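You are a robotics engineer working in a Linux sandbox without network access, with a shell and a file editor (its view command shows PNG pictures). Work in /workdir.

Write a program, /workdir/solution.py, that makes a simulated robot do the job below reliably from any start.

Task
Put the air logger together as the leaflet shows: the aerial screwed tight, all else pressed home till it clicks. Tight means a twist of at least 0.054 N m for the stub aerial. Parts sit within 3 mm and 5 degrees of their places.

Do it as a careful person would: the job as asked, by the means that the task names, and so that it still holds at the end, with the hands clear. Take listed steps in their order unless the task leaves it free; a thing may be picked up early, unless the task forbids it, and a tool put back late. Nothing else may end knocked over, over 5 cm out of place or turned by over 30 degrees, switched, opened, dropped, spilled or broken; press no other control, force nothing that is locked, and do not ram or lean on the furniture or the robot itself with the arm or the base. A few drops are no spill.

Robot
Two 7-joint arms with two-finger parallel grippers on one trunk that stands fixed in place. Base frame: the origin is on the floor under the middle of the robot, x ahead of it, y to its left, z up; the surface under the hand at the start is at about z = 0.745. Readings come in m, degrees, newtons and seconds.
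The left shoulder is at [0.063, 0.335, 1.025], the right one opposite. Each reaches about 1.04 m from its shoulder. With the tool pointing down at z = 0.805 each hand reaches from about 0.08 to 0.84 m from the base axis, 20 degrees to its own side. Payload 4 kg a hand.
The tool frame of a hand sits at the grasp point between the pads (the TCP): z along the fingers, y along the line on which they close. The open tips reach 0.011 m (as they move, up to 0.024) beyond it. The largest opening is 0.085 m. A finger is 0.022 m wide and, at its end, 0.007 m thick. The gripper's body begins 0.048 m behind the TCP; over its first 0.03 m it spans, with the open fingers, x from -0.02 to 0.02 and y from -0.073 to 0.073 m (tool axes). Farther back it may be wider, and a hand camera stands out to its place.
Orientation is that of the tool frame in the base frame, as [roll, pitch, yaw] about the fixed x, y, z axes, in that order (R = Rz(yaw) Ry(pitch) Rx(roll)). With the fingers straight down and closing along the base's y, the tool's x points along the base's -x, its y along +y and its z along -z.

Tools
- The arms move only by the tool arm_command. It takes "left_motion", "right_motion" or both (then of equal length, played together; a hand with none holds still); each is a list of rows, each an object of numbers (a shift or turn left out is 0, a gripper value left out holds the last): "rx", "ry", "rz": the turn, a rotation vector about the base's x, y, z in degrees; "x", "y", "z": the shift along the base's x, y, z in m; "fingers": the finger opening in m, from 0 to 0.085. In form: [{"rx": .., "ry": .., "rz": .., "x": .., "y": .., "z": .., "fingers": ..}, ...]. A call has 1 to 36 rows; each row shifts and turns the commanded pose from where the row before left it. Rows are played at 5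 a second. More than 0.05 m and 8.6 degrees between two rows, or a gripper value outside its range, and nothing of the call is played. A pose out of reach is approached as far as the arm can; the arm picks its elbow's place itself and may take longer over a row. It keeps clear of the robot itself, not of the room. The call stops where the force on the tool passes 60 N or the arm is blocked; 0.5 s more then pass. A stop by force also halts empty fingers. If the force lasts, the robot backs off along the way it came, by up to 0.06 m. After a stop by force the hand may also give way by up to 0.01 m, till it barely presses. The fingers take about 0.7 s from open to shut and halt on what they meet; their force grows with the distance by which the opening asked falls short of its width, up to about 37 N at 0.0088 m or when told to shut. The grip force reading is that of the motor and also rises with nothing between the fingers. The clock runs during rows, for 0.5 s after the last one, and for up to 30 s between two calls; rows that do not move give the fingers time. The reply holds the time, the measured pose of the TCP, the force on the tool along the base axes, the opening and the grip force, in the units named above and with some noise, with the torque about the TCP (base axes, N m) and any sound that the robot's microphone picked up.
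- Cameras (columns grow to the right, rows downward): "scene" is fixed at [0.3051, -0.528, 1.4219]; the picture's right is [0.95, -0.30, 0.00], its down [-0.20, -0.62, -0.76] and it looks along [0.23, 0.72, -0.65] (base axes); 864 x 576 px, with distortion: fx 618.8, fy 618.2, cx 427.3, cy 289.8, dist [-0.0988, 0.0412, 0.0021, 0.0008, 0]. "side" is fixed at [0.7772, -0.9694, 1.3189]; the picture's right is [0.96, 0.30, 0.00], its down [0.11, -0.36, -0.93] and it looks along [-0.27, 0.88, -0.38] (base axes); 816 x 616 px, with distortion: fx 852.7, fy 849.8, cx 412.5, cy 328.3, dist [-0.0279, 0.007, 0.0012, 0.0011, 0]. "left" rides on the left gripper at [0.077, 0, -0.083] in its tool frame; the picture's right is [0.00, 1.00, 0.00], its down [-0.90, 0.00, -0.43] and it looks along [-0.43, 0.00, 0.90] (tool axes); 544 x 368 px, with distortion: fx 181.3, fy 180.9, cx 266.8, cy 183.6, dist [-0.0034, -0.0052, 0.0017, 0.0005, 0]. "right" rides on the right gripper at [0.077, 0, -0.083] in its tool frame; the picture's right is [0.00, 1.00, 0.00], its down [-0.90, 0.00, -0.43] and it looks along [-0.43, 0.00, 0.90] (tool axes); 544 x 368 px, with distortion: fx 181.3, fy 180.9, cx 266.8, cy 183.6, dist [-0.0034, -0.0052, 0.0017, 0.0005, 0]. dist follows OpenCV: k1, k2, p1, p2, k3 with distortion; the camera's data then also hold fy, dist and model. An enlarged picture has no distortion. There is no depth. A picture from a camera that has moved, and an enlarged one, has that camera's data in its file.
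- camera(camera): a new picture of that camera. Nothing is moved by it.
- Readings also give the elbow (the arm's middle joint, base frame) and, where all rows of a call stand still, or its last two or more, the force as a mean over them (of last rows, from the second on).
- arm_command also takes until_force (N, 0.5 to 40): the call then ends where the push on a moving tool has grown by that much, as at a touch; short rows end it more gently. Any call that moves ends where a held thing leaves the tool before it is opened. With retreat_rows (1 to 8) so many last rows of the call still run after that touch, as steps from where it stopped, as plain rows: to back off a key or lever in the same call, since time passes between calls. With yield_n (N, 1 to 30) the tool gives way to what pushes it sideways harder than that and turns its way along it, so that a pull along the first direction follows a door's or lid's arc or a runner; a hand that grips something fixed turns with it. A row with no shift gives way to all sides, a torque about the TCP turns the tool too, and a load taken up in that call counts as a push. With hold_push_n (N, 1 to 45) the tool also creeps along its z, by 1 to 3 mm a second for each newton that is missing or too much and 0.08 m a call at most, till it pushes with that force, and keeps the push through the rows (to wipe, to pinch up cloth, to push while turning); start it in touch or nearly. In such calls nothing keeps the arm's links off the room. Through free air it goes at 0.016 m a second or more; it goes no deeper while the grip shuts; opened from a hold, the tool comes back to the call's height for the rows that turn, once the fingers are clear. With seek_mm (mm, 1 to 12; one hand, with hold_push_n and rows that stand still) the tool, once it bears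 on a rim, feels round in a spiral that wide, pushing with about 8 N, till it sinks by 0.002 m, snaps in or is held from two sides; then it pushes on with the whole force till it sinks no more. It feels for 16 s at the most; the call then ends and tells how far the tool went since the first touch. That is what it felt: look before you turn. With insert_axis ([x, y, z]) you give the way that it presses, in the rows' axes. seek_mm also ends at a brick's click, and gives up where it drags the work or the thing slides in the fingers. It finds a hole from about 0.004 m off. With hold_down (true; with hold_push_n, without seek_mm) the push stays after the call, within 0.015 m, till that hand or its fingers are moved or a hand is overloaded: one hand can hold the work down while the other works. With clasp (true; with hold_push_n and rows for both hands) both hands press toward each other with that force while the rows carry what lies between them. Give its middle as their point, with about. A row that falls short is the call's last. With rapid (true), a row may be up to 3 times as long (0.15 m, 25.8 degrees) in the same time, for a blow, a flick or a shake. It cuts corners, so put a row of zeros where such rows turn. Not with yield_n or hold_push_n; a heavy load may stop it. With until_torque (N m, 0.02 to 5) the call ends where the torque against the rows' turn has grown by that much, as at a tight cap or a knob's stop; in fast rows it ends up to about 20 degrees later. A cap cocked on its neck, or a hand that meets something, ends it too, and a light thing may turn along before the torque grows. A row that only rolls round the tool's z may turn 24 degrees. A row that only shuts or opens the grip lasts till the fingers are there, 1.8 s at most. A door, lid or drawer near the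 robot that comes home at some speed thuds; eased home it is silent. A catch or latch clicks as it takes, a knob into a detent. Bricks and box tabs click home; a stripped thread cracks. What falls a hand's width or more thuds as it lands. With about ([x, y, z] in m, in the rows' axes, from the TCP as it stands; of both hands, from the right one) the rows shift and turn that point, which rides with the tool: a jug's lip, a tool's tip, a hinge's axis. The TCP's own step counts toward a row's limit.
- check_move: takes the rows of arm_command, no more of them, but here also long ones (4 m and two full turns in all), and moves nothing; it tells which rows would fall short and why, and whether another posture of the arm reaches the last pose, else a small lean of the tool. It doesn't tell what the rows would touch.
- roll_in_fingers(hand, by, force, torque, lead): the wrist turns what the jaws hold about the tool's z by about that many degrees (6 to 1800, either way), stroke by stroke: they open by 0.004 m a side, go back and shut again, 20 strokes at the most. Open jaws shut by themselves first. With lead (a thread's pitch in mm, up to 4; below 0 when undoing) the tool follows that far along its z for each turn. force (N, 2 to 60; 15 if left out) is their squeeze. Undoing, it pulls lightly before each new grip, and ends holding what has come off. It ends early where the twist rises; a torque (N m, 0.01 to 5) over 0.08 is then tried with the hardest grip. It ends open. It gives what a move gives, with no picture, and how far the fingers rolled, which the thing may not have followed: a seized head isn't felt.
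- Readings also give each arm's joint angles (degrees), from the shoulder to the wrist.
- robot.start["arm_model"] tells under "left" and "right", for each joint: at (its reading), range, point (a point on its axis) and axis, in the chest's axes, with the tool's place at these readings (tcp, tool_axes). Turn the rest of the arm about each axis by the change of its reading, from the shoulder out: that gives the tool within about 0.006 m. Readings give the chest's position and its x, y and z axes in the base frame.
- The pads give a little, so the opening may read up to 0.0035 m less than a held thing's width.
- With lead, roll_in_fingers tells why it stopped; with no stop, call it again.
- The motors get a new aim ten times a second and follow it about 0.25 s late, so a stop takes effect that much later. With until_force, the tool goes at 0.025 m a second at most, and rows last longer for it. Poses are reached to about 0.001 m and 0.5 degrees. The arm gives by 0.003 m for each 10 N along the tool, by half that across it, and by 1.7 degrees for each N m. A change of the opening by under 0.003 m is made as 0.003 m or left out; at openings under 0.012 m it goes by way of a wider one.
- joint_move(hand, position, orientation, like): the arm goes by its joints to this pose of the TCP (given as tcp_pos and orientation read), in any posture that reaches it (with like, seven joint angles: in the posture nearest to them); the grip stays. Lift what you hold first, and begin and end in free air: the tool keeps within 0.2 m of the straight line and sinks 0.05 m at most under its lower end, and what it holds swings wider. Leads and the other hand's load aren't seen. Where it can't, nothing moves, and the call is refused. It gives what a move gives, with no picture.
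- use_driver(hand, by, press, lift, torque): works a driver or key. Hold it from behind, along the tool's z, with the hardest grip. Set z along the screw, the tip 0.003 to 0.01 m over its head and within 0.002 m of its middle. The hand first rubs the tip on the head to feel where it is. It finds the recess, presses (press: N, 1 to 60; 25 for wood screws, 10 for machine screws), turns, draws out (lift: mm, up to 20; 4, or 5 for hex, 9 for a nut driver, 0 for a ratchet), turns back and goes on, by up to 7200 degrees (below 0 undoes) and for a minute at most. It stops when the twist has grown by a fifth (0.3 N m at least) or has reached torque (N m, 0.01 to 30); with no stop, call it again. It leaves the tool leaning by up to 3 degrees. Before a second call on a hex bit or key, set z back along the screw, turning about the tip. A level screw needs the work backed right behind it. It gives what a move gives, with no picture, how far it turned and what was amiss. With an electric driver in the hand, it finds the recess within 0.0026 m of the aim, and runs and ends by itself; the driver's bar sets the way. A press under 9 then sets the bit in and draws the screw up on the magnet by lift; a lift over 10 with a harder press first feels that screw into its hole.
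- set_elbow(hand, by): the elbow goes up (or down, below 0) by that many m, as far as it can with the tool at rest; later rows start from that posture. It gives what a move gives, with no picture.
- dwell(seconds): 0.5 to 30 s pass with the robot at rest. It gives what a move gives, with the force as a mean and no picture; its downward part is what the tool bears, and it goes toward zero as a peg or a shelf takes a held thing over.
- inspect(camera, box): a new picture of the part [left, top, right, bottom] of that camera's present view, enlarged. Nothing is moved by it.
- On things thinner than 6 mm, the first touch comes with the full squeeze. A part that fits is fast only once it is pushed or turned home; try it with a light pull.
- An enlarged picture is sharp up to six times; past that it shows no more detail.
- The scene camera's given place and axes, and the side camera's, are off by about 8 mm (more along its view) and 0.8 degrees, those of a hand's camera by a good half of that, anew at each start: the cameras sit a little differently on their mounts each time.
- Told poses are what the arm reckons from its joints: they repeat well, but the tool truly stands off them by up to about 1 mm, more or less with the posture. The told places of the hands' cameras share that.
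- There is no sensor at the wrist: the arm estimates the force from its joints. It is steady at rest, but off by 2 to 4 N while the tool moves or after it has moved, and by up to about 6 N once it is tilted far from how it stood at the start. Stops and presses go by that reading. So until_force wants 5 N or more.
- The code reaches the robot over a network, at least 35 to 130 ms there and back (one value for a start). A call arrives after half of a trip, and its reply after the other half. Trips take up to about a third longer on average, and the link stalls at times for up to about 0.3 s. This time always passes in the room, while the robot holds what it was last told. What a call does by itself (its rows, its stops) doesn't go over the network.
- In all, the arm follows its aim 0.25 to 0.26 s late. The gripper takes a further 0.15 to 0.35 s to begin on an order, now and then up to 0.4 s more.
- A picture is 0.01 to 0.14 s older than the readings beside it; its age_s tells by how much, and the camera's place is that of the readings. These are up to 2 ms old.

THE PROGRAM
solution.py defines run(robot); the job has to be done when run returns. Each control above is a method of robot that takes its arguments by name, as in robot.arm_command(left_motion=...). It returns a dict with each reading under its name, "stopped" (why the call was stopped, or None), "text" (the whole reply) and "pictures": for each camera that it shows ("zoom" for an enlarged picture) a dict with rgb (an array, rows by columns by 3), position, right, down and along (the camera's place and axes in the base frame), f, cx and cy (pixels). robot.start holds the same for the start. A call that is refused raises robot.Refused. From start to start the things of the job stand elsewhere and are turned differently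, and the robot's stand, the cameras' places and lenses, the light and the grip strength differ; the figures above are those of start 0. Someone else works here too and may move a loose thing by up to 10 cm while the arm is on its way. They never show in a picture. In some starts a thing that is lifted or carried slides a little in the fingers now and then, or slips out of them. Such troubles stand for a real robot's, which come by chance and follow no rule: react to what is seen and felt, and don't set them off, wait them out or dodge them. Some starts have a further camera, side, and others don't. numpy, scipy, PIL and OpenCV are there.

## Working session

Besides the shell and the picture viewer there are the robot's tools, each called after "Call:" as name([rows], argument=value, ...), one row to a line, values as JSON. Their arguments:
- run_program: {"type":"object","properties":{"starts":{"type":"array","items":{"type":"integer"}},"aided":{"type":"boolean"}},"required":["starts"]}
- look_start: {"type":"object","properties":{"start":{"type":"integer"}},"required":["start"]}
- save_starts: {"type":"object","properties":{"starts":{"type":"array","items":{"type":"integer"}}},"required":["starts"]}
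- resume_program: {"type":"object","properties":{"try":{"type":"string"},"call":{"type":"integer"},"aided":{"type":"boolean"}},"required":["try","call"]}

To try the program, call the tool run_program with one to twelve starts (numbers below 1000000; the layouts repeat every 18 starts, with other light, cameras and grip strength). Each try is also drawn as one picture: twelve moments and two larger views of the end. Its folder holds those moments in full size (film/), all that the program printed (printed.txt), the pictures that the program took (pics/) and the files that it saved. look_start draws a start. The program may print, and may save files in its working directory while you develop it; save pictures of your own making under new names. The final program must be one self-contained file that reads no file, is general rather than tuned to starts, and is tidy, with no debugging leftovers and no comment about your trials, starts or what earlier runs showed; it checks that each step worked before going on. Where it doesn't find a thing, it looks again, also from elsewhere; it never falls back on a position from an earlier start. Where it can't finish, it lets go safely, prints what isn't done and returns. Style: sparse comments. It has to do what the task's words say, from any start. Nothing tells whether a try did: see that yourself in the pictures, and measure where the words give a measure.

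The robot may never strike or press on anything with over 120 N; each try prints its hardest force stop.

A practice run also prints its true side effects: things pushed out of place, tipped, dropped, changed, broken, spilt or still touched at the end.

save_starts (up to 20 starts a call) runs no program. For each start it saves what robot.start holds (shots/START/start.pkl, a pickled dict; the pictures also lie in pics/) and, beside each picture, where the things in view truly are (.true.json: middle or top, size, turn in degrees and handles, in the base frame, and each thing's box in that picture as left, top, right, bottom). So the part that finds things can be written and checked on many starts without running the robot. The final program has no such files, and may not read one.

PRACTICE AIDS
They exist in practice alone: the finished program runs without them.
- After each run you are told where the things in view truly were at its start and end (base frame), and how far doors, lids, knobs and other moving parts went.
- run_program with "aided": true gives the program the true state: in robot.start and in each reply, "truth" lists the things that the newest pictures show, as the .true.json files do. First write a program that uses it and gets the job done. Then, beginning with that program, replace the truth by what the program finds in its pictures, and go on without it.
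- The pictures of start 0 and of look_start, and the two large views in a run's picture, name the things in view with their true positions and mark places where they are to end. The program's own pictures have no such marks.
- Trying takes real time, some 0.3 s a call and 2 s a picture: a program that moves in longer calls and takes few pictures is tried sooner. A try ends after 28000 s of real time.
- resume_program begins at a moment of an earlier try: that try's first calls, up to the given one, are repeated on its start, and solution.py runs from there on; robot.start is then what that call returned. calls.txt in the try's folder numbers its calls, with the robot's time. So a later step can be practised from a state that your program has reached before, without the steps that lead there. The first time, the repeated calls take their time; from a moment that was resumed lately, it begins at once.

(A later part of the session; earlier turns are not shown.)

View /workdir/pics/m.png

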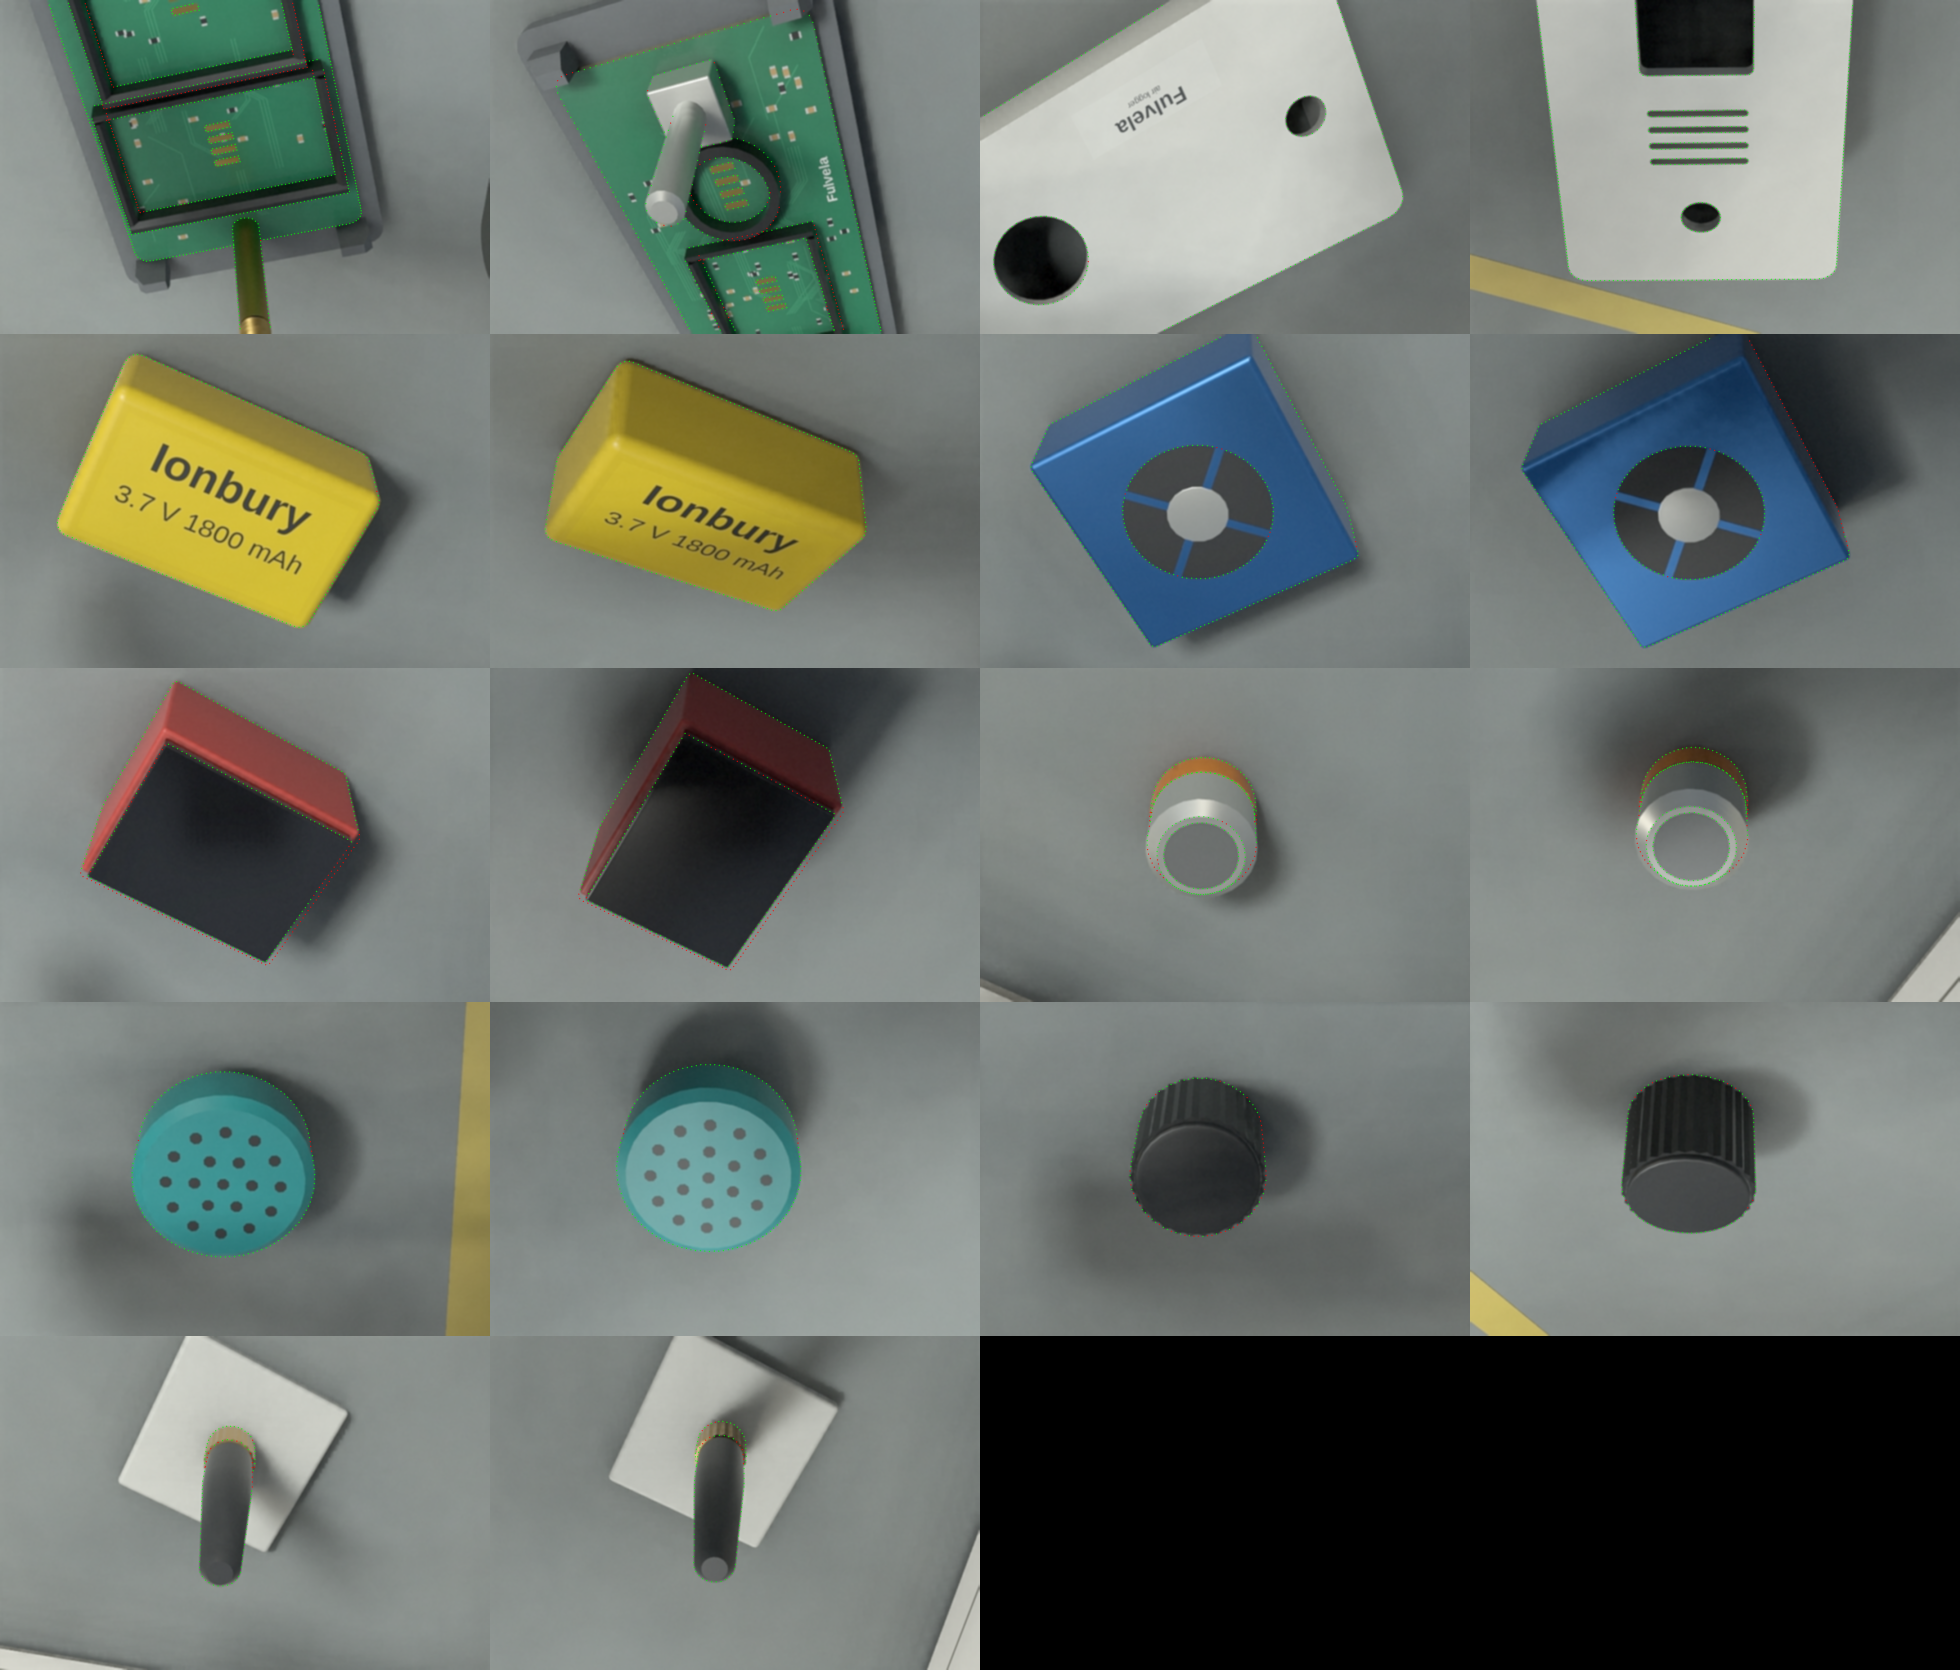

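```bash
cd /workdir && ls -la . src exp runs && cat src/a_shapes.py && cat src/c_fit.py
```

```text
.:
total 68
drwxr-xr-x  8 agent agent  4096 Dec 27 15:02 .
drwxr-xr-x 22 root  root   4096 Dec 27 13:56 ..
drwxr-xr-x  2 agent agent  4096 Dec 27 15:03 exp
-rw-r--r--  1 agent agent 21806 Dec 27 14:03 layouts.txt
drwxr-xr-x  2 agent agent  4096 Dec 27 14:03 pics
drwxr-xr-x  9 agent agent  4096 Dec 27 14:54 runs
drwxr-xr-x 20 agent agent  4096 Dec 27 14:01 shots
-rw-r--r--  1 agent agent  6940 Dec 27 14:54 solution.py
drwxr-xr-x  2 agent agent  4096 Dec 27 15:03 src
drwxr-xr-x  3 agent agent  4096 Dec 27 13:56 start0
-rw-r--r--  1 agent agent  1646 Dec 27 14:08 tools.py

exp:
total 60
drwxr-xr-x 2 agent agent 4096 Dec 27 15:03 .
drwxr-xr-x 8 agent agent 4096 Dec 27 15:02 ..
-rw-r--r-- 1 agent agent 9334 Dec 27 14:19 ba.pkl
-rw-r--r-- 1 agent agent 4156 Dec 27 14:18 ba.py
-rw-r--r-- 1 agent agent 7027 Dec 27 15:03 dims.py
-rw-r--r-- 1 agent agent 2080 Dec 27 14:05 lib0.py
-rw-r--r-- 1 agent agent 5084 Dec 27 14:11 lib1.py
-rw-r--r-- 1 agent agent  888 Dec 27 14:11 t1.py
-rw-r--r-- 1 agent agent  972 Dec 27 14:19 t2.py
-rw-r--r-- 1 agent agent  932 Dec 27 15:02 t3.py

runs:
total 36
drwxr-xr-x 9 agent agent 4096 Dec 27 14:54 .
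drwxr-xr-x 8 agent agent 4096 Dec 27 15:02 ..
drwxr-xr-x 4 agent agent 4096 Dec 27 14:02 002_start0
drwxr-xr-x 4 agent agent 4096 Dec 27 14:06 003_start0
drwxr-xr-x 4 agent agent 4096 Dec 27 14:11 004_start0
drwxr-xr-x 4 agent agent 4096 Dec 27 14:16 005_start0
drwxr-xr-x 4 agent agent 4096 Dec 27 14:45 006_start0
drwxr-xr-x 4 agent agent 4096 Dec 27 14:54 007_start0
drwxr-xr-x 4 agent agent 4096 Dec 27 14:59 008_start0

src:
total 24
drwxr-xr-x 2 agent agent 4096 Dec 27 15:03 .
drwxr-xr-x 8 agent agent 4096 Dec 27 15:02 ..
-rw-r--r-- 1 agent agent 6320 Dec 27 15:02 a_shapes.py
-rw-r--r-- 1 agent agent 7861 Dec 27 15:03 c_fit.py
"""Assembles the air logger. Lengths are in mm and angles in degrees."""
import math
from dataclasses import dataclass

import cv2
import numpy as np
from scipy.optimize import least_squares
from scipy.spatial import ConvexHull
from scipy.spatial.transform import Rotation

TABLE = 745.0


# ---------------------------------------------------------------- poses

def turn(vector):
    return Rotation.from_rotvec(vector, degrees=True).as_matrix()


def pose(x=0.0, y=0.0, z=0.0, rx=0.0, ry=0.0, rz=0.0):
    T = np.eye(4)
    T[:3, :3] = turn([rx, ry, rz])
    T[:3, 3] = x, y, z
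    return T


def twist(T):
    return np.r_[T[:3, 3], Rotation.from_matrix(T[:3, :3]).as_rotvec(degrees=True)]


def inverse(T):
    return np.linalg.inv(T)


def apply(T, points):
    return np.asarray(points, float) @ T[:3, :3].T + T[:3, 3]


def heading(vector):
    return math.degrees(math.atan2(vector[1], vector[0]))


def wrap(angle):
    return (angle + 180.0) % 360.0 - 180.0


def tilt(T):
    return math.degrees(math.acos(np.clip(T[2, 2], -1.0, 1.0)))


def norm(vector):
    return float(np.linalg.norm(vector))


# ---------------------------------------------------------------- shapes

# A tint is the mix of red, green and blue that is higher inside an edge than outside.
ANY = (0.0, 0.0, 0.0)
LIGHT = (0.33, 0.34, 0.33)
DARK = (-0.33, -0.34, -0.33)
YELLOW = (0.4, 0.4, -0.8)
BLUE = (-0.7, 0.0, 0.7)
RED = (0.8, -0.4, -0.4)
TEAL = (-0.8, 0.4, 0.4)
GREEN = (-0.6, 0.8, -0.2)
ORANGE = (0.7, 0.0, -0.7)
ON_BOARD = (0.2, -0.9, 0.0)
IN_RIM = (-0.2, 0.9, 0.0)


def circle(radius, x=0.0, count=48):
    angles = np.linspace(0, 2 * np.pi, count, endpoint=False)
    return np.c_[x + radius * np.cos(angles), radius * np.sin(angles)]


def oblong(length, width, x=0.0, corner=0.0):
    angles = np.radians(np.linspace(0, 90, 5) if corner else [45.0])
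    arcs = []
    for quarter, (sx, sy) in enumerate([(1, 1), (-1, 1), (-1, -1), (1, -1)]):
        a = angles + quarter * np.pi / 2
        middle = [x + sx * (length / 2 - corner), sy * (width / 2 - corner)]
        arcs.append(middle + corner * np.c_[np.cos(a), np.sin(a)])
    return np.vstack(arcs)


def level(curve, z):
    return np.c_[curve, np.full(len(curve), z)]


def prism(curve, low, high):
    return np.vstack([level(curve, low), level(curve, high)])


def lathe(profile, x=0.0):
    return np.vstack([level(circle(radius, x), z) for radius, z in profile])


def rounded_box(length, width, height, radius):
    layers = []
    for a in np.radians([0, 22.5, 45, 67.5, 90]):
        inset, rise = radius * (1 - math.cos(a)), radius * (1 - math.sin(a))
        curve = oblong(length - 2 * inset, width - 2 * inset, 0, max(radius - inset, 0.01))
        layers += [level(curve, rise), level(curve, height - rise)]
    return np.vstack(layers)


def resample(ring, lengths, step):
    """Evenly spaced points and directions on a closed polygon."""
    ends = np.cumsum(lengths)
    at = (np.arange(max(8, int(ends[-1] / step))) + 0.5)
    at *= ends[-1] / len(at)
    side = np.searchsorted(ends, at)
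    along = (np.roll(ring, -1, axis=0) - ring)[side]
    points = ring[side] + along * (1 - (ends[side] - at) / lengths[side])[:, None]
    return points, along / np.linalg.norm(along, axis=1)[:, None]


class Solid:
    """A convex body: it shows its silhouette if it has a tint, and hides what is behind it."""

    def __init__(self, points, tint=None):
        hull = ConvexHull(points)
        self.points = np.asarray(points, float)[hull.vertices]
        self.planes = np.unique(hull.equations.round(4), axis=0)
        self.tint = tint

    def edge(self, eye, step):
        rays = self.points - eye
        ahead = rays.mean(axis=0) / norm(rays.mean(axis=0))
        right = np.cross(ahead, np.eye(3)[np.argmin(abs(ahead))])
        right /= norm(right)
        depth = rays @ ahead
        flat = rays @ np.c_[right, np.cross(right, ahead)] * (depth.mean() / depth)[:, None]
        order = cv2.convexHull(flat.astype(np.float32), returnPoints=False)[:, 0]
        lengths = np.linalg.norm(np.roll(flat[order], -1, axis=0) - flat[order], axis=1)
        return resample(self.points[order], lengths + 1e-9, step)

    def hides(self, points, eye, margin):
        depth = points @ self.planes[:, :3].T + self.planes[:, 3] - margin
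        slope = (eye - points) @ self.planes[:, :3].T
        crossing = -depth / np.where(abs(slope) < 1e-9, 1e-9, slope)
        enter = np.where(slope < 0, crossing, 0.0).max(axis=1)
        leave = np.where(slope >= 0, crossing, 1.0).min(axis=1)
        return enter < leave


class Line:
    """A level curve; for a wall, its height is `facing` where its outside looks at the eye."""

    def __init__(self, curve, z, tint, facing=None):
        self.curve, self.z, self.tint = curve, z, tint
        self.facing = z if facing is None else facing

    def edge(self, eye, step):
        lengths = np.linalg.norm(np.roll(self.curve, -1, axis=0) - self.curve, axis=1)
        points, along = resample(self.curve, lengths, step)
        outward = along[:, ::-1] * [1, -1]
        faces = ((eye[:2] - points) * outward).sum(axis=1) > 0
        return np.c_[points, np.where(faces, self.facing, self.z)], level(along, 0.0)


class Shape:
    def __init__(self, *pieces):
        self.solids = [p for p in pieces if isinstance(p, Solid)]
        self.edges = [p for p in pieces if p.tint is not None]
        self.points = np.vstack([s.points for s in self.solids])
        self.low, self.high = self.points.min(axis=0), self.points.max(axis=0)
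        self.middle = (self.low + self.high) / 2
        self.radius = float(np.linalg.norm(self.points - self.middle, axis=1).max())

    def hides(self, points, eye, margin):
        return np.any([s.hides(points, eye, margin) for s in self.solids], axis=0)

    def outline(self, eye, step):
        """Points, directions, tints and piece numbers of the edges that the eye sees."""
        found = [piece.edge(eye, step) for piece in self.edges]
        points, along = (np.vstack(column) for column in zip(*found))
        piece = np.repeat(np.arange(len(found)), [len(p) for p, _ in found])
        tints = np.array([edge.tint for edge in self.edges])[piece]
        seen = ~self.hides(points, eye, -0.08)
        return points[seen], along[seen], tints[seen], piece[seen]


# ---------------------------------------------------------------- fitting shapes to pictures

class View:
    """An enlarged picture, its camera's pose and the things that block it."""

    def __init__(self, picture, camera, blockers=()):
        self.rgb = cv2.GaussianBlur(picture["rgb"].astype(np.float32), (0, 0), 0.9)
        self.f, self.centre = picture["f"], np.array([picture["cx"], picture["cy"]])
        self.size = np.array(self.rgb.shape[1::-1])
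        self.camera, self.blockers = camera, list(blockers)
        grain = np.median(abs(self.rgb[:, 2:] - self.rgb[:, :-2])) / 2
        self.floor = 0.6 + 3.0 * grain

    def project(self, points):
        local = apply(inverse(self.camera), points)
        depth = np.maximum(local[..., 2:], 1e-3)
        return local[..., :2] / depth * self.f + self.centre, local

    def within(self, pixels, margin=0):
        return ((pixels >= margin) & (pixels <= self.size - 1 - margin)).all(axis=-1)

    def sample(self, image, pixels):
        pixels = np.clip(pixels, -1e4, 1e4).astype(np.float32)
        return cv2.remap(image, pixels[..., 0], pixels[..., 1], cv2.INTER_LINEAR,
                         borderMode=cv2.BORDER_REPLICATE)

    def scale(self, point):
        """Millimetres per pixel at a point."""
        return max(self.project(point)[1][2], 30.0) / self.f

    def blocked(self, points, margin=1.0):
        hidden = np.zeros(len(points), bool)
        for shape, T in self.blockers:
            back = inverse(T)
            hidden |= shape.hides(apply(back, points), apply(back, self.camera[:3, 3]), margin)
        return hidden

    def outline(self, shape, T, spacing=5.0):
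        """Visible edge points in the room, their inward picture normals, tints and pieces."""
        step = spacing * self.scale(apply(T, shape.middle))
        points, along, tints, piece = shape.outline(apply(inverse(T), self.camera[:3, 3]), step)
        points, along = apply(T, points), along @ T[:3, :3].T
        pixels = self.project(points)[0]
        tangent = self.project(points + 0.1 * along)[0] - pixels
        normals = tangent[:, ::-1] * [1, -1] / (np.linalg.norm(tangent, axis=1)[:, None] + 1e-9)
        keep = self.within(pixels, 3)
        keep[keep] = ~self.blocked(points[keep])
        return points[keep], normals[keep], tints[keep], piece[keep]

    def edges(self, pixels, normals, tints, reach):
        """Offsets and strengths of the edge peaks along each normal."""
        steps = np.arange(-reach - 2, reach + 3)
        colour = self.sample(self.rgb, pixels[:, None] + steps[:, None] * normals[:, None])
        change = (colour[:, 2:] - colour[:, :-2]) / 2
        signal = np.where(tints.any(axis=1)[:, None], np.einsum("nsc,nc->ns", change, tints),
                          np.linalg.norm(change, axis=2) / 1.7)
        before, here, after = signal[:, :-2], signal[:, 1:-1], signal[:, 2:]
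        peak = (here > before) & (here >= after) & (here > self.floor)
        shift = (after - before) / (2 * np.maximum(2 * here - before - after, 1e-6))
        return steps[2:-2] + np.where(peak, shift, 0.0), np.where(peak, here, 0.0)


@dataclass
class Fit:
    T: np.ndarray
    score: float
    spread: np.ndarray = None


FREE = 1e3
RESTING = (FREE, FREE, 0.4, 0.1, 0.1, FREE)


def refine(shape, views, T, sigma=RESTING, frame=None, reaches=(3.0, 1.5, 0.7, 0.4)):
    """Moves a shape onto its edges. `sigma` is how far it may go in `frame`, per axis."""
    if frame is None:
        frame = pose(*apply(T, shape.middle))
    rest, prior = inverse(frame) @ T, np.diag(1 / np.square(sigma))
    shift, score = np.zeros(6), 0.0
    for reach in reaches:
        moved = frame @ pose(*shift)
        seen = [edge_rows(shape, view, moved @ rest, moved, reach) for view in views]
        seen = [rows for rows in seen if rows is not None]
        if not seen:
            return Fit(T, 0.0)
        step = np.zeros(6)
        for narrowing in (1.0, 0.7, 0.5, 0.35, 0.25):
            normal, pull, hits = prior.copy(), -prior @ shift, []
            for slopes, offsets, strengths, span, floor in seen:
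                width = max(span * narrowing, 0.8)
                gaps = offsets - (slopes @ step)[:, None]
                best = np.argmax(np.sqrt(strengths) / (1 + (gaps / width) ** 2), axis=1)
                pick = np.arange(len(best)), best
                weight = strengths[pick] / (strengths[pick] + 3 * floor)
                weight /= (1 + (gaps[pick] / width) ** 2) ** 2
                weight *= 250 / max(len(best), 40)
                normal += slopes.T @ (slopes * weight[:, None])
                pull += slopes.T @ (weight * offsets[pick])
                hits.append(((abs(gaps) < 1.2) & (strengths > 1.5 * floor)).any(axis=1))
            step = np.linalg.solve(normal + 1e-3 * np.eye(6), pull)
        shift += step
        hits = np.concatenate(hits)
        score = hits.sum() / max(len(hits), 25)
    return Fit(frame @ pose(*shift) @ rest, float(score), np.linalg.inv(normal))


def edge_rows(shape, view, T, frame, reach):
    points, normals, tints, _ = view.outline(shape, T)
    if len(points) < 6:
        return None
    pixels, local = view.project(points)
    span = int(np.clip(reach / view.scale(points.mean(axis=0)), 2, 40))
    offsets, strengths = view.edges(pixels, normals, tints, span)
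    slope = np.c_[normals, -(normals * local[:, :2]).sum(axis=1) / local[:, 2]]
    slope = slope * view.f / local[:, 2:] @ view.camera[:3, :3].T @ frame[:3, :3]
    lever = np.radians(apply(inverse(frame), points))
    return np.c_[slope, np.cross(lever, slope)], offsets, strengths, span, view.floor


def search(shape, view, poses, radius, step, keep=4):
    """Slides each trial pose over the bench and returns the best matching ones."""
    cell = step / view.scale(apply(poses[0], shape.middle))
    shrink = min(1.0, 1.5 / cell)
    small = cv2.resize(view.rgb, None, fx=shrink, fy=shrink, interpolation=cv2.INTER_AREA)
    small = cv2.GaussianBlur(small, (0, 0), max(0.6 * cell * shrink, 0.5))
    dy, dx = np.gradient(small, axis=(0, 1))
    ticks = np.arange(-int(radius / step), int(radius / step) + 1) * step
    shifts = np.array([(x, y, 0.0) for x in ticks for y in ticks if math.hypot(x, y) <= radius])
    fields, found = {}, []
    for T in poses:
        length = 2 * np.pi * shape.radius / view.scale(apply(T, shape.middle))
        points, normals, tints, _ = view.outline(shape, T, max(3.0, length / 70))
        if len(points) < 12:
            continue
        pixels = view.project(points[:, None] + shifts)[0]
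        inside, pixels = view.within(pixels), (pixels + 0.5) * shrink - 0.5
        total = np.zeros(len(shifts))
        for tint in np.unique(tints, axis=0):
            if tuple(tint) not in fields:
                fields[tuple(tint)] = edge_field(dx, dy, tint, 1.5 + view.floor)
            rows = (tints == tint).all(axis=1)
            nx, ny = normals[rows].T
            want = np.c_[nx, ny] if tint.any() else np.c_[nx * nx - ny * ny, 2 * nx * ny]
            match = np.einsum("nsc,nc->ns", view.sample(fields[tuple(tint)], pixels[rows]), want)
            total += (np.maximum(match, 0) ** 2 * inside[rows]).sum(axis=0)
        best = int(np.argmax(total))
        found.append(Fit(pose(*shifts[best]) @ T, total[best] / len(points)))
    return sorted(found, key=lambda fit: -fit.score)[:keep]


def edge_field(dx, dy, tint, floor):
    """Edge directions, of unit length where the edge is strong; doubled angles if untinted."""
    if tint.any():
        field = np.dstack([dx @ tint, dy @ tint])
        return (field / np.hypot(np.linalg.norm(field, axis=2), floor)[..., None]).astype(np.float32)
    field = np.dstack([(dx * dx - dy * dy).mean(axis=2), (2 * dx * dy).mean(axis=2)])
    return (field / ((dx * dx + dy * dy).mean(axis=2) + floor ** 2)[..., None]).astype(np.float32)
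```

```bash
cd /workdir && cat exp/lib1.py && cat exp/dims.py && cat tools.py
```

```text
import numpy as np, pickle, time, math
from scipy.spatial.transform import Rotation as Rot
np.set_printoptions(precision=4,suppress=True,linewidth=200)
def rot(v): return Rot.from_rotvec(v,degrees=True).as_matrix()
def down(yaw,lean=0):
    """yaw: direction in which the camera stands out"""
    return rot([0,0,yaw])@rot([0,lean,0])@np.diag([1.,-1,-1])
def wrap(a): return (a+180)%360-180
class Kin:
    def __init__(s,start,h):
        m=start['arm_model'][h]; C=np.array(start['chest axes']).T; c=np.array(start['chest position'])
        s.at=np.array(m['at']); s.range=np.array(m['range'])
        s.point=np.array(m['point'])@C.T+c; s.axis=np.array(m['axis'])@C.T; s.axis/=np.linalg.norm(s.axis,axis=1)[:,None]
        s.tcp=C@m['tcp']+c; s.R=Rot.from_matrix(C@np.array(m['tool_axes']).T).as_matrix()
    def fk(s,q):
        R=np.eye(3); t=np.zeros(3); P=[];A=[]
        for p,a,d in zip(s.point,s.axis,np.array(q)-s.at):
            P.append(R@p+t); A.append(R@a); r=rot(a*d); t=t+R@(p-r@p); R=R@r
        return R@s.tcp+t,R@s.R,np.array(P),np.array(A)
    def ik(s,p,R,q=None,twist=0):
        if q is None:
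            d=np.array(p)-s.point[1]; head=math.degrees(math.atan2(d[1],d[0]))
            q=np.array([-head*(-s.axis[0][2]),35,twist,90,0,55,0.])
            q[0]=-head if s.axis[0][2]<0 else head
            _,R0,_,A=s.fk(q); q[6]=wrap(Rot.from_matrix(R@R0.T).as_rotvec(degrees=True)@A[6])
        q=np.array(q,float)
        for i in range(60):
            p0,R0,P,A=s.fk(q); e=np.r_[p-p0,0.3*Rot.from_matrix(R@R0.T).as_rotvec(),0.1*math.radians(twist-q[2])]
            if np.linalg.norm(e)<1e-4: break
            J=np.vstack([np.cross(A,p0-P).T,0.3*A.T,0.1*np.eye(7)[2]])
            q+=np.clip(np.degrees(np.linalg.solve(J.T@J+1e-5*np.eye(7),J.T@e)),-15,15)
        q[6]=wrap(q[6])
        return q,np.linalg.norm(e)
class Bot:
    def __init__(s,robot):
        s.r=robot; s.last=dict(robot.start); s.log=[]; s.T={}
        s.note(robot.start)
        if 'arm_model' in robot.start: s.kin={h:Kin(robot.start,h) for h in ('left','right')}
    def note(s,r):
        for k,v in r.items():
            if k!='pictures': s.last[k]=v
        for x in r.get('truth') or []: s.T[x['name']]=x
        return r
    def pose(s,h):
        return np.array(s.last[h+'_tcp_pos']),Rot.from_euler('xyz',s.last[h+'_orientation'],degrees=True).as_matrix()
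    def q(s,h): return np.array(s.last[h+'_joint angles'])
    def cmd(s,h,rows,**k):
        r=s.note(s.r.arm_command(**{h+'_motion':rows},**k)); return r
    def jmove(s,h,p,R):
        q,e=s.kin[h].ik(np.array(p),R)
        r=s.note(s.r.joint_move(hand=h,position=list(map(float,p)),orientation=list(map(float,Rot.from_matrix(R).as_euler('xyz',degrees=True))),like=list(map(float,q))))
        print('jmove',q.round(1),round(e,4),'->',s.q(h),r['clock'])
        return r
    def follow(s,h,poses):
        k=s.kin[h]; q=s.q(h).astype(float); worst=1e9
        for p,R in poses:
            for _ in range(2):
                a,B,P,A=k.fk(q); e=np.r_[p-a,Rot.from_matrix(R@B.T).as_rotvec()]
                J=np.vstack([np.cross(A,a-P).T,A.T]); q+=np.degrees(J.T@np.linalg.solve(J@J.T+1e-5*np.eye(6),e))
            worst=min(worst,(q-k.range[:,0]).min(),(k.range[:,1]-q).min())
        return worst,q
    def move(s,h,p,R=None,f=None,step=0.04,turn=8,pad=0,**k):
        p0,R0=s.pose(h)
        if R is None: R=R0
        d=np.array(p)-p0
        yaw=wrap(math.degrees(math.atan2(R[1,0],R[0,0])-math.atan2(R0[1,0],R0[0,0])))
        rest=Rot.from_matrix(R0.T@rot([0,0,-yaw])@R).as_rotvec(degrees=True)
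        best=None
        for y in (yaw,yaw-360*np.sign(yaw)):
            n=max(1,math.ceil(np.linalg.norm(d)/step),math.ceil((abs(y)+np.linalg.norm(rest))/turn))
            poses=[(p0+d*i/n,rot([0,0,y*i/n])@R0@rot(rest*i/n)) for i in range(n+1)]
            m,q=s.follow(h,poses)
            if best is None or m>best[0]: best=(m,poses)
            if m>5: break
        poses=best[1]
        if best[0]<0: print('LIMIT',best[0])
        rows=[dict(zip(['x','y','z','rx','ry','rz'],map(float,np.r_[b[0]-a[0],Rot.from_matrix(b[1]@a[1].T).as_rotvec(degrees=True)]))) for a,b in zip(poses,poses[1:])]
        if f is not None: rows[0]['fingers']=f
        rows+=[{}]*pad
        while rows:
            r=s.cmd(h,rows[:36],**k); rows=rows[36:]
            if r['stopped']: print('STOP',r['stopped']); break
        return r
    def cam(s,h):
        p,R=s.pose(h)
        return p+R@[0.077,0,-0.083],R@np.array([[0,1,0],[-0.903,0,-0.43],[-0.43,0,0.903]]).T
    def zoom(s,h,X,half,tag=''):
        c,Rc=s.cam(h); q=Rc.T@(np.array(X)-c)
        u=266.8+181.3*q[0]/q[2]; v=183.6+181.3*q[1]/q[2]; a=min(183,max(31,181.3*half/q[2])); b=a*544/368
        u=np.clip(u,b,544-b); v=np.clip(v,a,368-a)
        box=[int(u-b),int(v-a),int(u+b),int(v+a)]
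        r=s.note(s.r.inspect(camera=h,box=box))
        s.log.append(dict(tag=tag,hand=h,pic=r['pictures']['zoom'],read={k:v for k,v in s.last.items() if k.startswith(h)},truth=dict(s.T),box=box))
        return r
    def save(s): pickle.dump(s.log,open('log.pkl','wb'))
import sys; sys.path.insert(0,'/workdir')
from tools import montage
import pickle
exec(open('/workdir/src/a_shapes.py').read()); exec(open('/workdir/src/c_fit.py').read())
np.set_printoptions(precision=3,suppress=True,linewidth=200)
from scipy.spatial import cKDTree
def told(p):
    T=np.eye(4); T[:3,:3]=Rotation.from_matrix(np.array([p['right'],p['down'],p['along']]).T).as_matrix(); T[:3,3]=np.array(p['position'])*1000; return T
def draw(view,shape,T,img=None,col=(255,0,255),k=2):
    if img is None: img=cv2.resize((255*(view.rgb/230).clip(0,1)**0.7).astype(np.uint8),None,fx=k,fy=k,interpolation=cv2.INTER_CUBIC)
    P,n,t,_=view.outline(shape,T)
    if len(P):
        uv=view.project(P)[0]; o,s=view.edges(uv,n,t,3); hit=((abs(o)<1.2)&(s>1.5*view.floor)).any(1)
        for (u,v),h in zip((uv+0.5)*k-0.5,hit): cv2.circle(img,(int(round(u)),int(round(v))),1,(0,255,0) if h else (255,0,0),-1)
    return img
def base(d):
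    P=[Solid(prism(oblong(d['L'],d['W'],0,4),0,d['hp'])),Line(oblong(d['pl'],d['pw'],0,3),d['z'],GREEN)]
    for i in '123':
        x,l,w=d['x'+i],d['l'+i],d['w'+i]
        P+=[Line(oblong(l+2*d['out'],w+2*d['out'],x),d['zr'],ON_BOARD,d['z']),Line(oblong(l+2*d['in'],w+2*d['in'],x),d['z'],IN_RIM,d['zi'])]
    P+=[Line(circle(d['ro'],d['x4']),d['zr'],ON_BOARD,d['z']),Line(circle(d['ri'],d['x4']),d['z'],IN_RIM,d['zr'])]
    for i in '1234':
        for k in (-1.5,-.5,.5,1.5): P.append(Line(oblong(d['padl'],d['padw'],d['x'+i]+k*d['pitch']),d['z'],(0.8,-0.3,-0.5)))
    P+=[Solid(lathe([(d['ra'],8),(d['ra'],d['ha']-1),(d['ra']-1,d['ha'])],d['xa']),ANY),Solid(lathe([(d['rs'],8),(d['rs'],d['hs']-1),(d['rs']-1,d['hs'])],d['xs']),ANY)]
    P+=[Solid(prism(oblong(d['e'],d['e'],d['xs']),8,d['he']),ANY)]
    return Shape(*P)
def cover(d):
    z=d['h']
    return Shape(Solid(prism(oblong(d['L'],d['W'],0,d['r']),0,z),LIGHT),Line(circle(d['ra'],d['xa']),z,DARK),Line(circle(d['rc'],d['xc']),z,DARK),Line(circle(d['rs'],d['xs']),z,DARK),
      Line(oblong(d['wl'],d['ww'],d['xw'],1.2),z,DARK),*[Line(oblong(d['sl'],d['sw'],d['xg']+k*d['p'],0.6),z,DARK) for k in(-1.5,-.5,.5,1.5)])
M={
'logger base':(base,dict(L=182,W=58.6,hp=6,pl=166.4,pw=50.8,z=8,zr=12,zi=11,x1=-56.2,l1=26,w1=42,x2=-18.6,l2=36,w2=36,x3=22,l3=32,w3=26,out=2.6,ro=11.1,ri=8.8,x4=53.5,padl=1.5,padw=5.2,pitch=3.05,ra=3,ha=45,xa=-79.5,rs=3,hs=46,xs=73.3,e=12,he=16,**{'in':0.4}),
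   'L W hp l1 w1 l2 w2 l3 w3'),
'logger cover':(cover,dict(L=183,W=59,r=4,h=29,ra=4.1,xa=-79,rc=10.3,xc=-18,rs=4.1,xs=73,wl=28,ww=22,xw=22.5,sl=1.6,sw=20.4,xg=52,p=4.05),''),
'battery pack':(lambda d:Shape(Solid(rounded_box(d['l'],d['w'],d['h'],d['r']),YELLOW)),dict(l=26,w=42,h=17,r=1.5),''),
'dust sensor':(lambda d:Shape(Solid(rounded_box(d['l'],d['w'],d['h'],d['r']),BLUE),Line(circle(d['rf']),d['h'],(0.7,0,-0.7))),dict(l=36,w=36,h=16,r=0.7,rf=12),''),
'display module':(lambda d:Shape(Solid(rounded_box(d['l'],d['w'],d['h'],d['r']),RED),Solid(prism(oblong(d['sl'],d['sw']),d['h'],d['H']),ANY)),dict(l=32,w=26,h=21.5,r=0.7,sl=30,sw=24,H=23),''),
'gas sensor':(lambda d:Shape(Solid(lathe([(d['r']-0.6,0),(d['r'],0.6),(d['r'],d['h'])]),ORANGE),Line(circle(d['rc']),d['h'],BLUE),Solid(lathe([(d['rc'],d['h']),(d['rc'],d['hc']),(d['rt'],d['H'])]),ANY),Line(circle(d['rm']),d['H'],ANY),Line(circle(d['rt']),d['H'],ANY)),dict(r=8.5,h=6,rc=8.1,hc=15.5,rt=6.3,H=18,rm=5.3),''),
'inlet cap':(lambda d:Shape(Solid(lathe([(d['r'],d['h']),(d['r'],d['hc']),(d['rt'],d['H'])]),TEAL),Solid(lathe([(9,0),(10,1),(10,d['h'])]),TEAL)),dict(r=13.6,h=6,hc=14.5,rt=12,H=16),''),
'menu knob':(lambda d:Shape(Solid(lathe([(d['r'],0),(d['r'],d['hc']),(d['rt'],d['H'])]),DARK)),dict(r=9.8,hc=15,rt=8.8,H=16),''),
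'stub aerial':(lambda d:Shape(Solid(lathe([(d['r'],0),(d['r'],d['h'])]),ANY),Solid(lathe([(d['r1'],d['h']),(d['r1'],d['h1']),(d['r2'],d['h2']),(d['r3'],d['H'])]),DARK)),dict(r=7,h=14,r1=6.2,h1=30,r2=4.2,h2=75,r3=2.5,H=78),''),
}
def measure(name,logs,D,show=True,iters=5,T0=None):
    build,d,fixed=M[name]; d=dict(d); keys=[k for k in d if k not in fixed.split()]
    V=[View(l['pic'],told(l['pic'])@pose(*D)) for l in logs]
    t=logs[0]['truth'][name]; T=pose(t['centre'][0]*1000,t['centre'][1]*1000,t['foot_top_z'][0]*1000,rz=t['yaw']) if T0 is None else T0
    grp={}; gi=[grp.setdefault(tuple(np.round(l['pic']['position'],2)),len(grp)) for l in logs]; off=np.zeros((len(grp),3)); cams=[v.camera.copy() for v in V]
    T=refine(build(d),V,T).T
    for it in range(iters):
        S=build(d); obs=[]
        for v in V:
            P,n,tn,pc=v.outline(S,T,6.0)
            uv=v.project(P)[0]; R=[8,5,3,2,2,2,2][it]; o,s=v.edges(uv,n,tn,R); b=np.argmax(np.sqrt(s)/(1+(o/(R/2))**2),1); i=np.arange(len(b)); ok=s[i,b]>2*v.floor
            obs.append((uv[ok]+o[i,b][ok,None]*n[ok],n[ok],pc[ok],P[ok]))
        def res(S,T):
            out=[]
            for v,(e,n,pc,P0) in zip(V,obs):
                eye=apply(inverse(T),v.camera[:3,3]); r=np.zeros(len(e))
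                for k in np.unique(pc):
                    P,_=S.edges[k].edge(eye,0.15); m=pc==k; uv=v.project(apply(T,P))[0]
                    j=cKDTree(uv).query(v.project(P0[m])[0])[1]; r[m]=((e[m]-uv[j])*n[m]).sum(1)
                out.append(r)
            return np.concatenate(out)
        r=res(S,T); J=[]
        for k in keys: J.append((res(build({**d,k:d[k]+0.03}),T)-r)/0.03)
        for k in range(6): J.append((res(S,T@pose(*np.eye(6)[k]*0.02))-r)/0.02)
        own=np.concatenate([np.full(len(o[0]),g) for o,g in zip(obs,gi)])
        dk=[(res(S,pose(*-np.eye(3)[k]*0.03)@T)-r)/0.03 for k in range(3)]
        for g in range(len(grp)):
            for k in range(3): J.append(dk[k]*(own==g))
        J=np.array(J).T; J[abs(J).max(1)>40]=0
        pr=np.r_[np.full(len(keys),1/1.5**2),1e-3,1e-3,1/0.4**2,1/0.05**2,1/0.05**2,1e-1,np.full(off.size,1/0.2**2)]
        x0=np.r_[[d[k]-M[name][1][k] for k in keys],0,0,T[2,3]-t['foot_top_z'][0]*1000,0,0,0,off.ravel()]; x=np.zeros(J.shape[1])
        for _ in range(8):
            c=[3,2,1,0.6,0.5,0.5,0.5][it]; w=1/(1+((r+J@x)/c)**2)**2
            H=J.T@(J*w[:,None])+np.diag(pr); x=-np.linalg.solve(H,J.T@(w*r)+pr*x0)
        for k,dx in zip(keys,x): d[k]+=dx
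        T=T@pose(*x[len(keys):len(keys)+6]); off+=x[len(keys)+6:].reshape(-1,3)
        for v,c,g in zip(V,cams,gi): v.camera=pose(*off[g])@c
    sd=np.sqrt(np.diag(np.linalg.inv(H)))
    print(name,len(V),'views; median',np.median(abs(r+J@x)).round(3),'pose',twist(T),'off',off.std(0))
    print('  ',', '.join(f'{k}={d[k]:.2f}({s:.2f})' for k,s in zip(keys,sd)))
    return [draw(v,build(d),T) for v in V]
if __name__=='__main__':
    L=pickle.load(open('runs/005_start0/log.pkl','rb')); d0=pickle.load(open('exp/ba.pkl','rb'))[0]
    ims=[]
    for n in sys.argv[1:] or M:
        logs=[l for l in L if l['tag']==n]
        if n.startswith('logger'): logs=[l for i,l in enumerate(logs) if i%4]
        im=measure(n,logs,d0); ims+=[im[0],im[-1]] if len(sys.argv)==1 else im[:6]
    montage(ims,3 if len(sys.argv)>1 else 4,'pics/m.png',0.55 if len(sys.argv)>1 else 0.45)
import pickle, json, numpy as np, cv2
from PIL import Image
def montage(imgs, cols, out, scale=1.0):
    imgs=[np.array(Image.open(i).convert('RGB')) if isinstance(i,str) else i for i in imgs]
    imgs=[np.dstack([i]*3) if i.ndim==2 else i for i in imgs]
    imgs=[cv2.resize(i,None,fx=scale,fy=scale,interpolation=cv2.INTER_AREA if scale<1 else cv2.INTER_CUBIC) for i in imgs]
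    h=max(i.shape[0] for i in imgs); w=max(i.shape[1] for i in imgs)
    rows=(len(imgs)+cols-1)//cols
    M=np.zeros((rows*h,cols*w,3),np.uint8)
    for k,i in enumerate(imgs):
        M[(k//cols)*h:(k//cols)*h+i.shape[0],(k%cols)*w:(k%cols)*w+i.shape[1]]=i
    Image.fromarray(M).save(out)
def load(s): return pickle.load(open(f'/workdir/shots/{s}/start.pkl','rb'))
def truth(s):
    import glob
    T={}
    for f in glob.glob(f'/workdir/shots/{s}/pics/*.true.json'):
        for t in json.load(open(f))['things']: T[t['name']]=t
    return T
def project(p,X):
    R=np.array([p['right'],p['down'],p['along']]); q=(np.asarray(X)-p['position'])@R.T
    x,y=q[...,0]/q[...,2],q[...,1]/q[...,2]
    if 'dist' in p:
        k1,k2,p1,p2,k3=p['dist']; r2=x*x+y*y; s=1+k1*r2+k2*r2*r2+k3*r2**3
        x,y=x*s+2*p1*x*y+p2*(r2+2*x*x),y*s+p1*(r2+2*y*y)+2*p2*x*y
    return np.stack([p['cx']+p['f']*x,p['cy']+p.get('fy',p['f'])*y],-1),q[...,2]
def ortho(p,xr,yr,res,z=0.745):
    xs=np.arange(xr[1],xr[0],-res); ys=np.arange(yr[1],yr[0],-res)
    X=np.stack(list(np.meshgrid(xs,ys,indexing='ij'))+[np.full((len(xs),len(ys)),z)],-1)
    uv,d=project(p,X); uv[d<0.02]=-10
    return cv2.remap(p['rgb'],uv[...,0].astype(np.float32),uv[...,1].astype(np.float32),cv2.INTER_LINEAR)
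```

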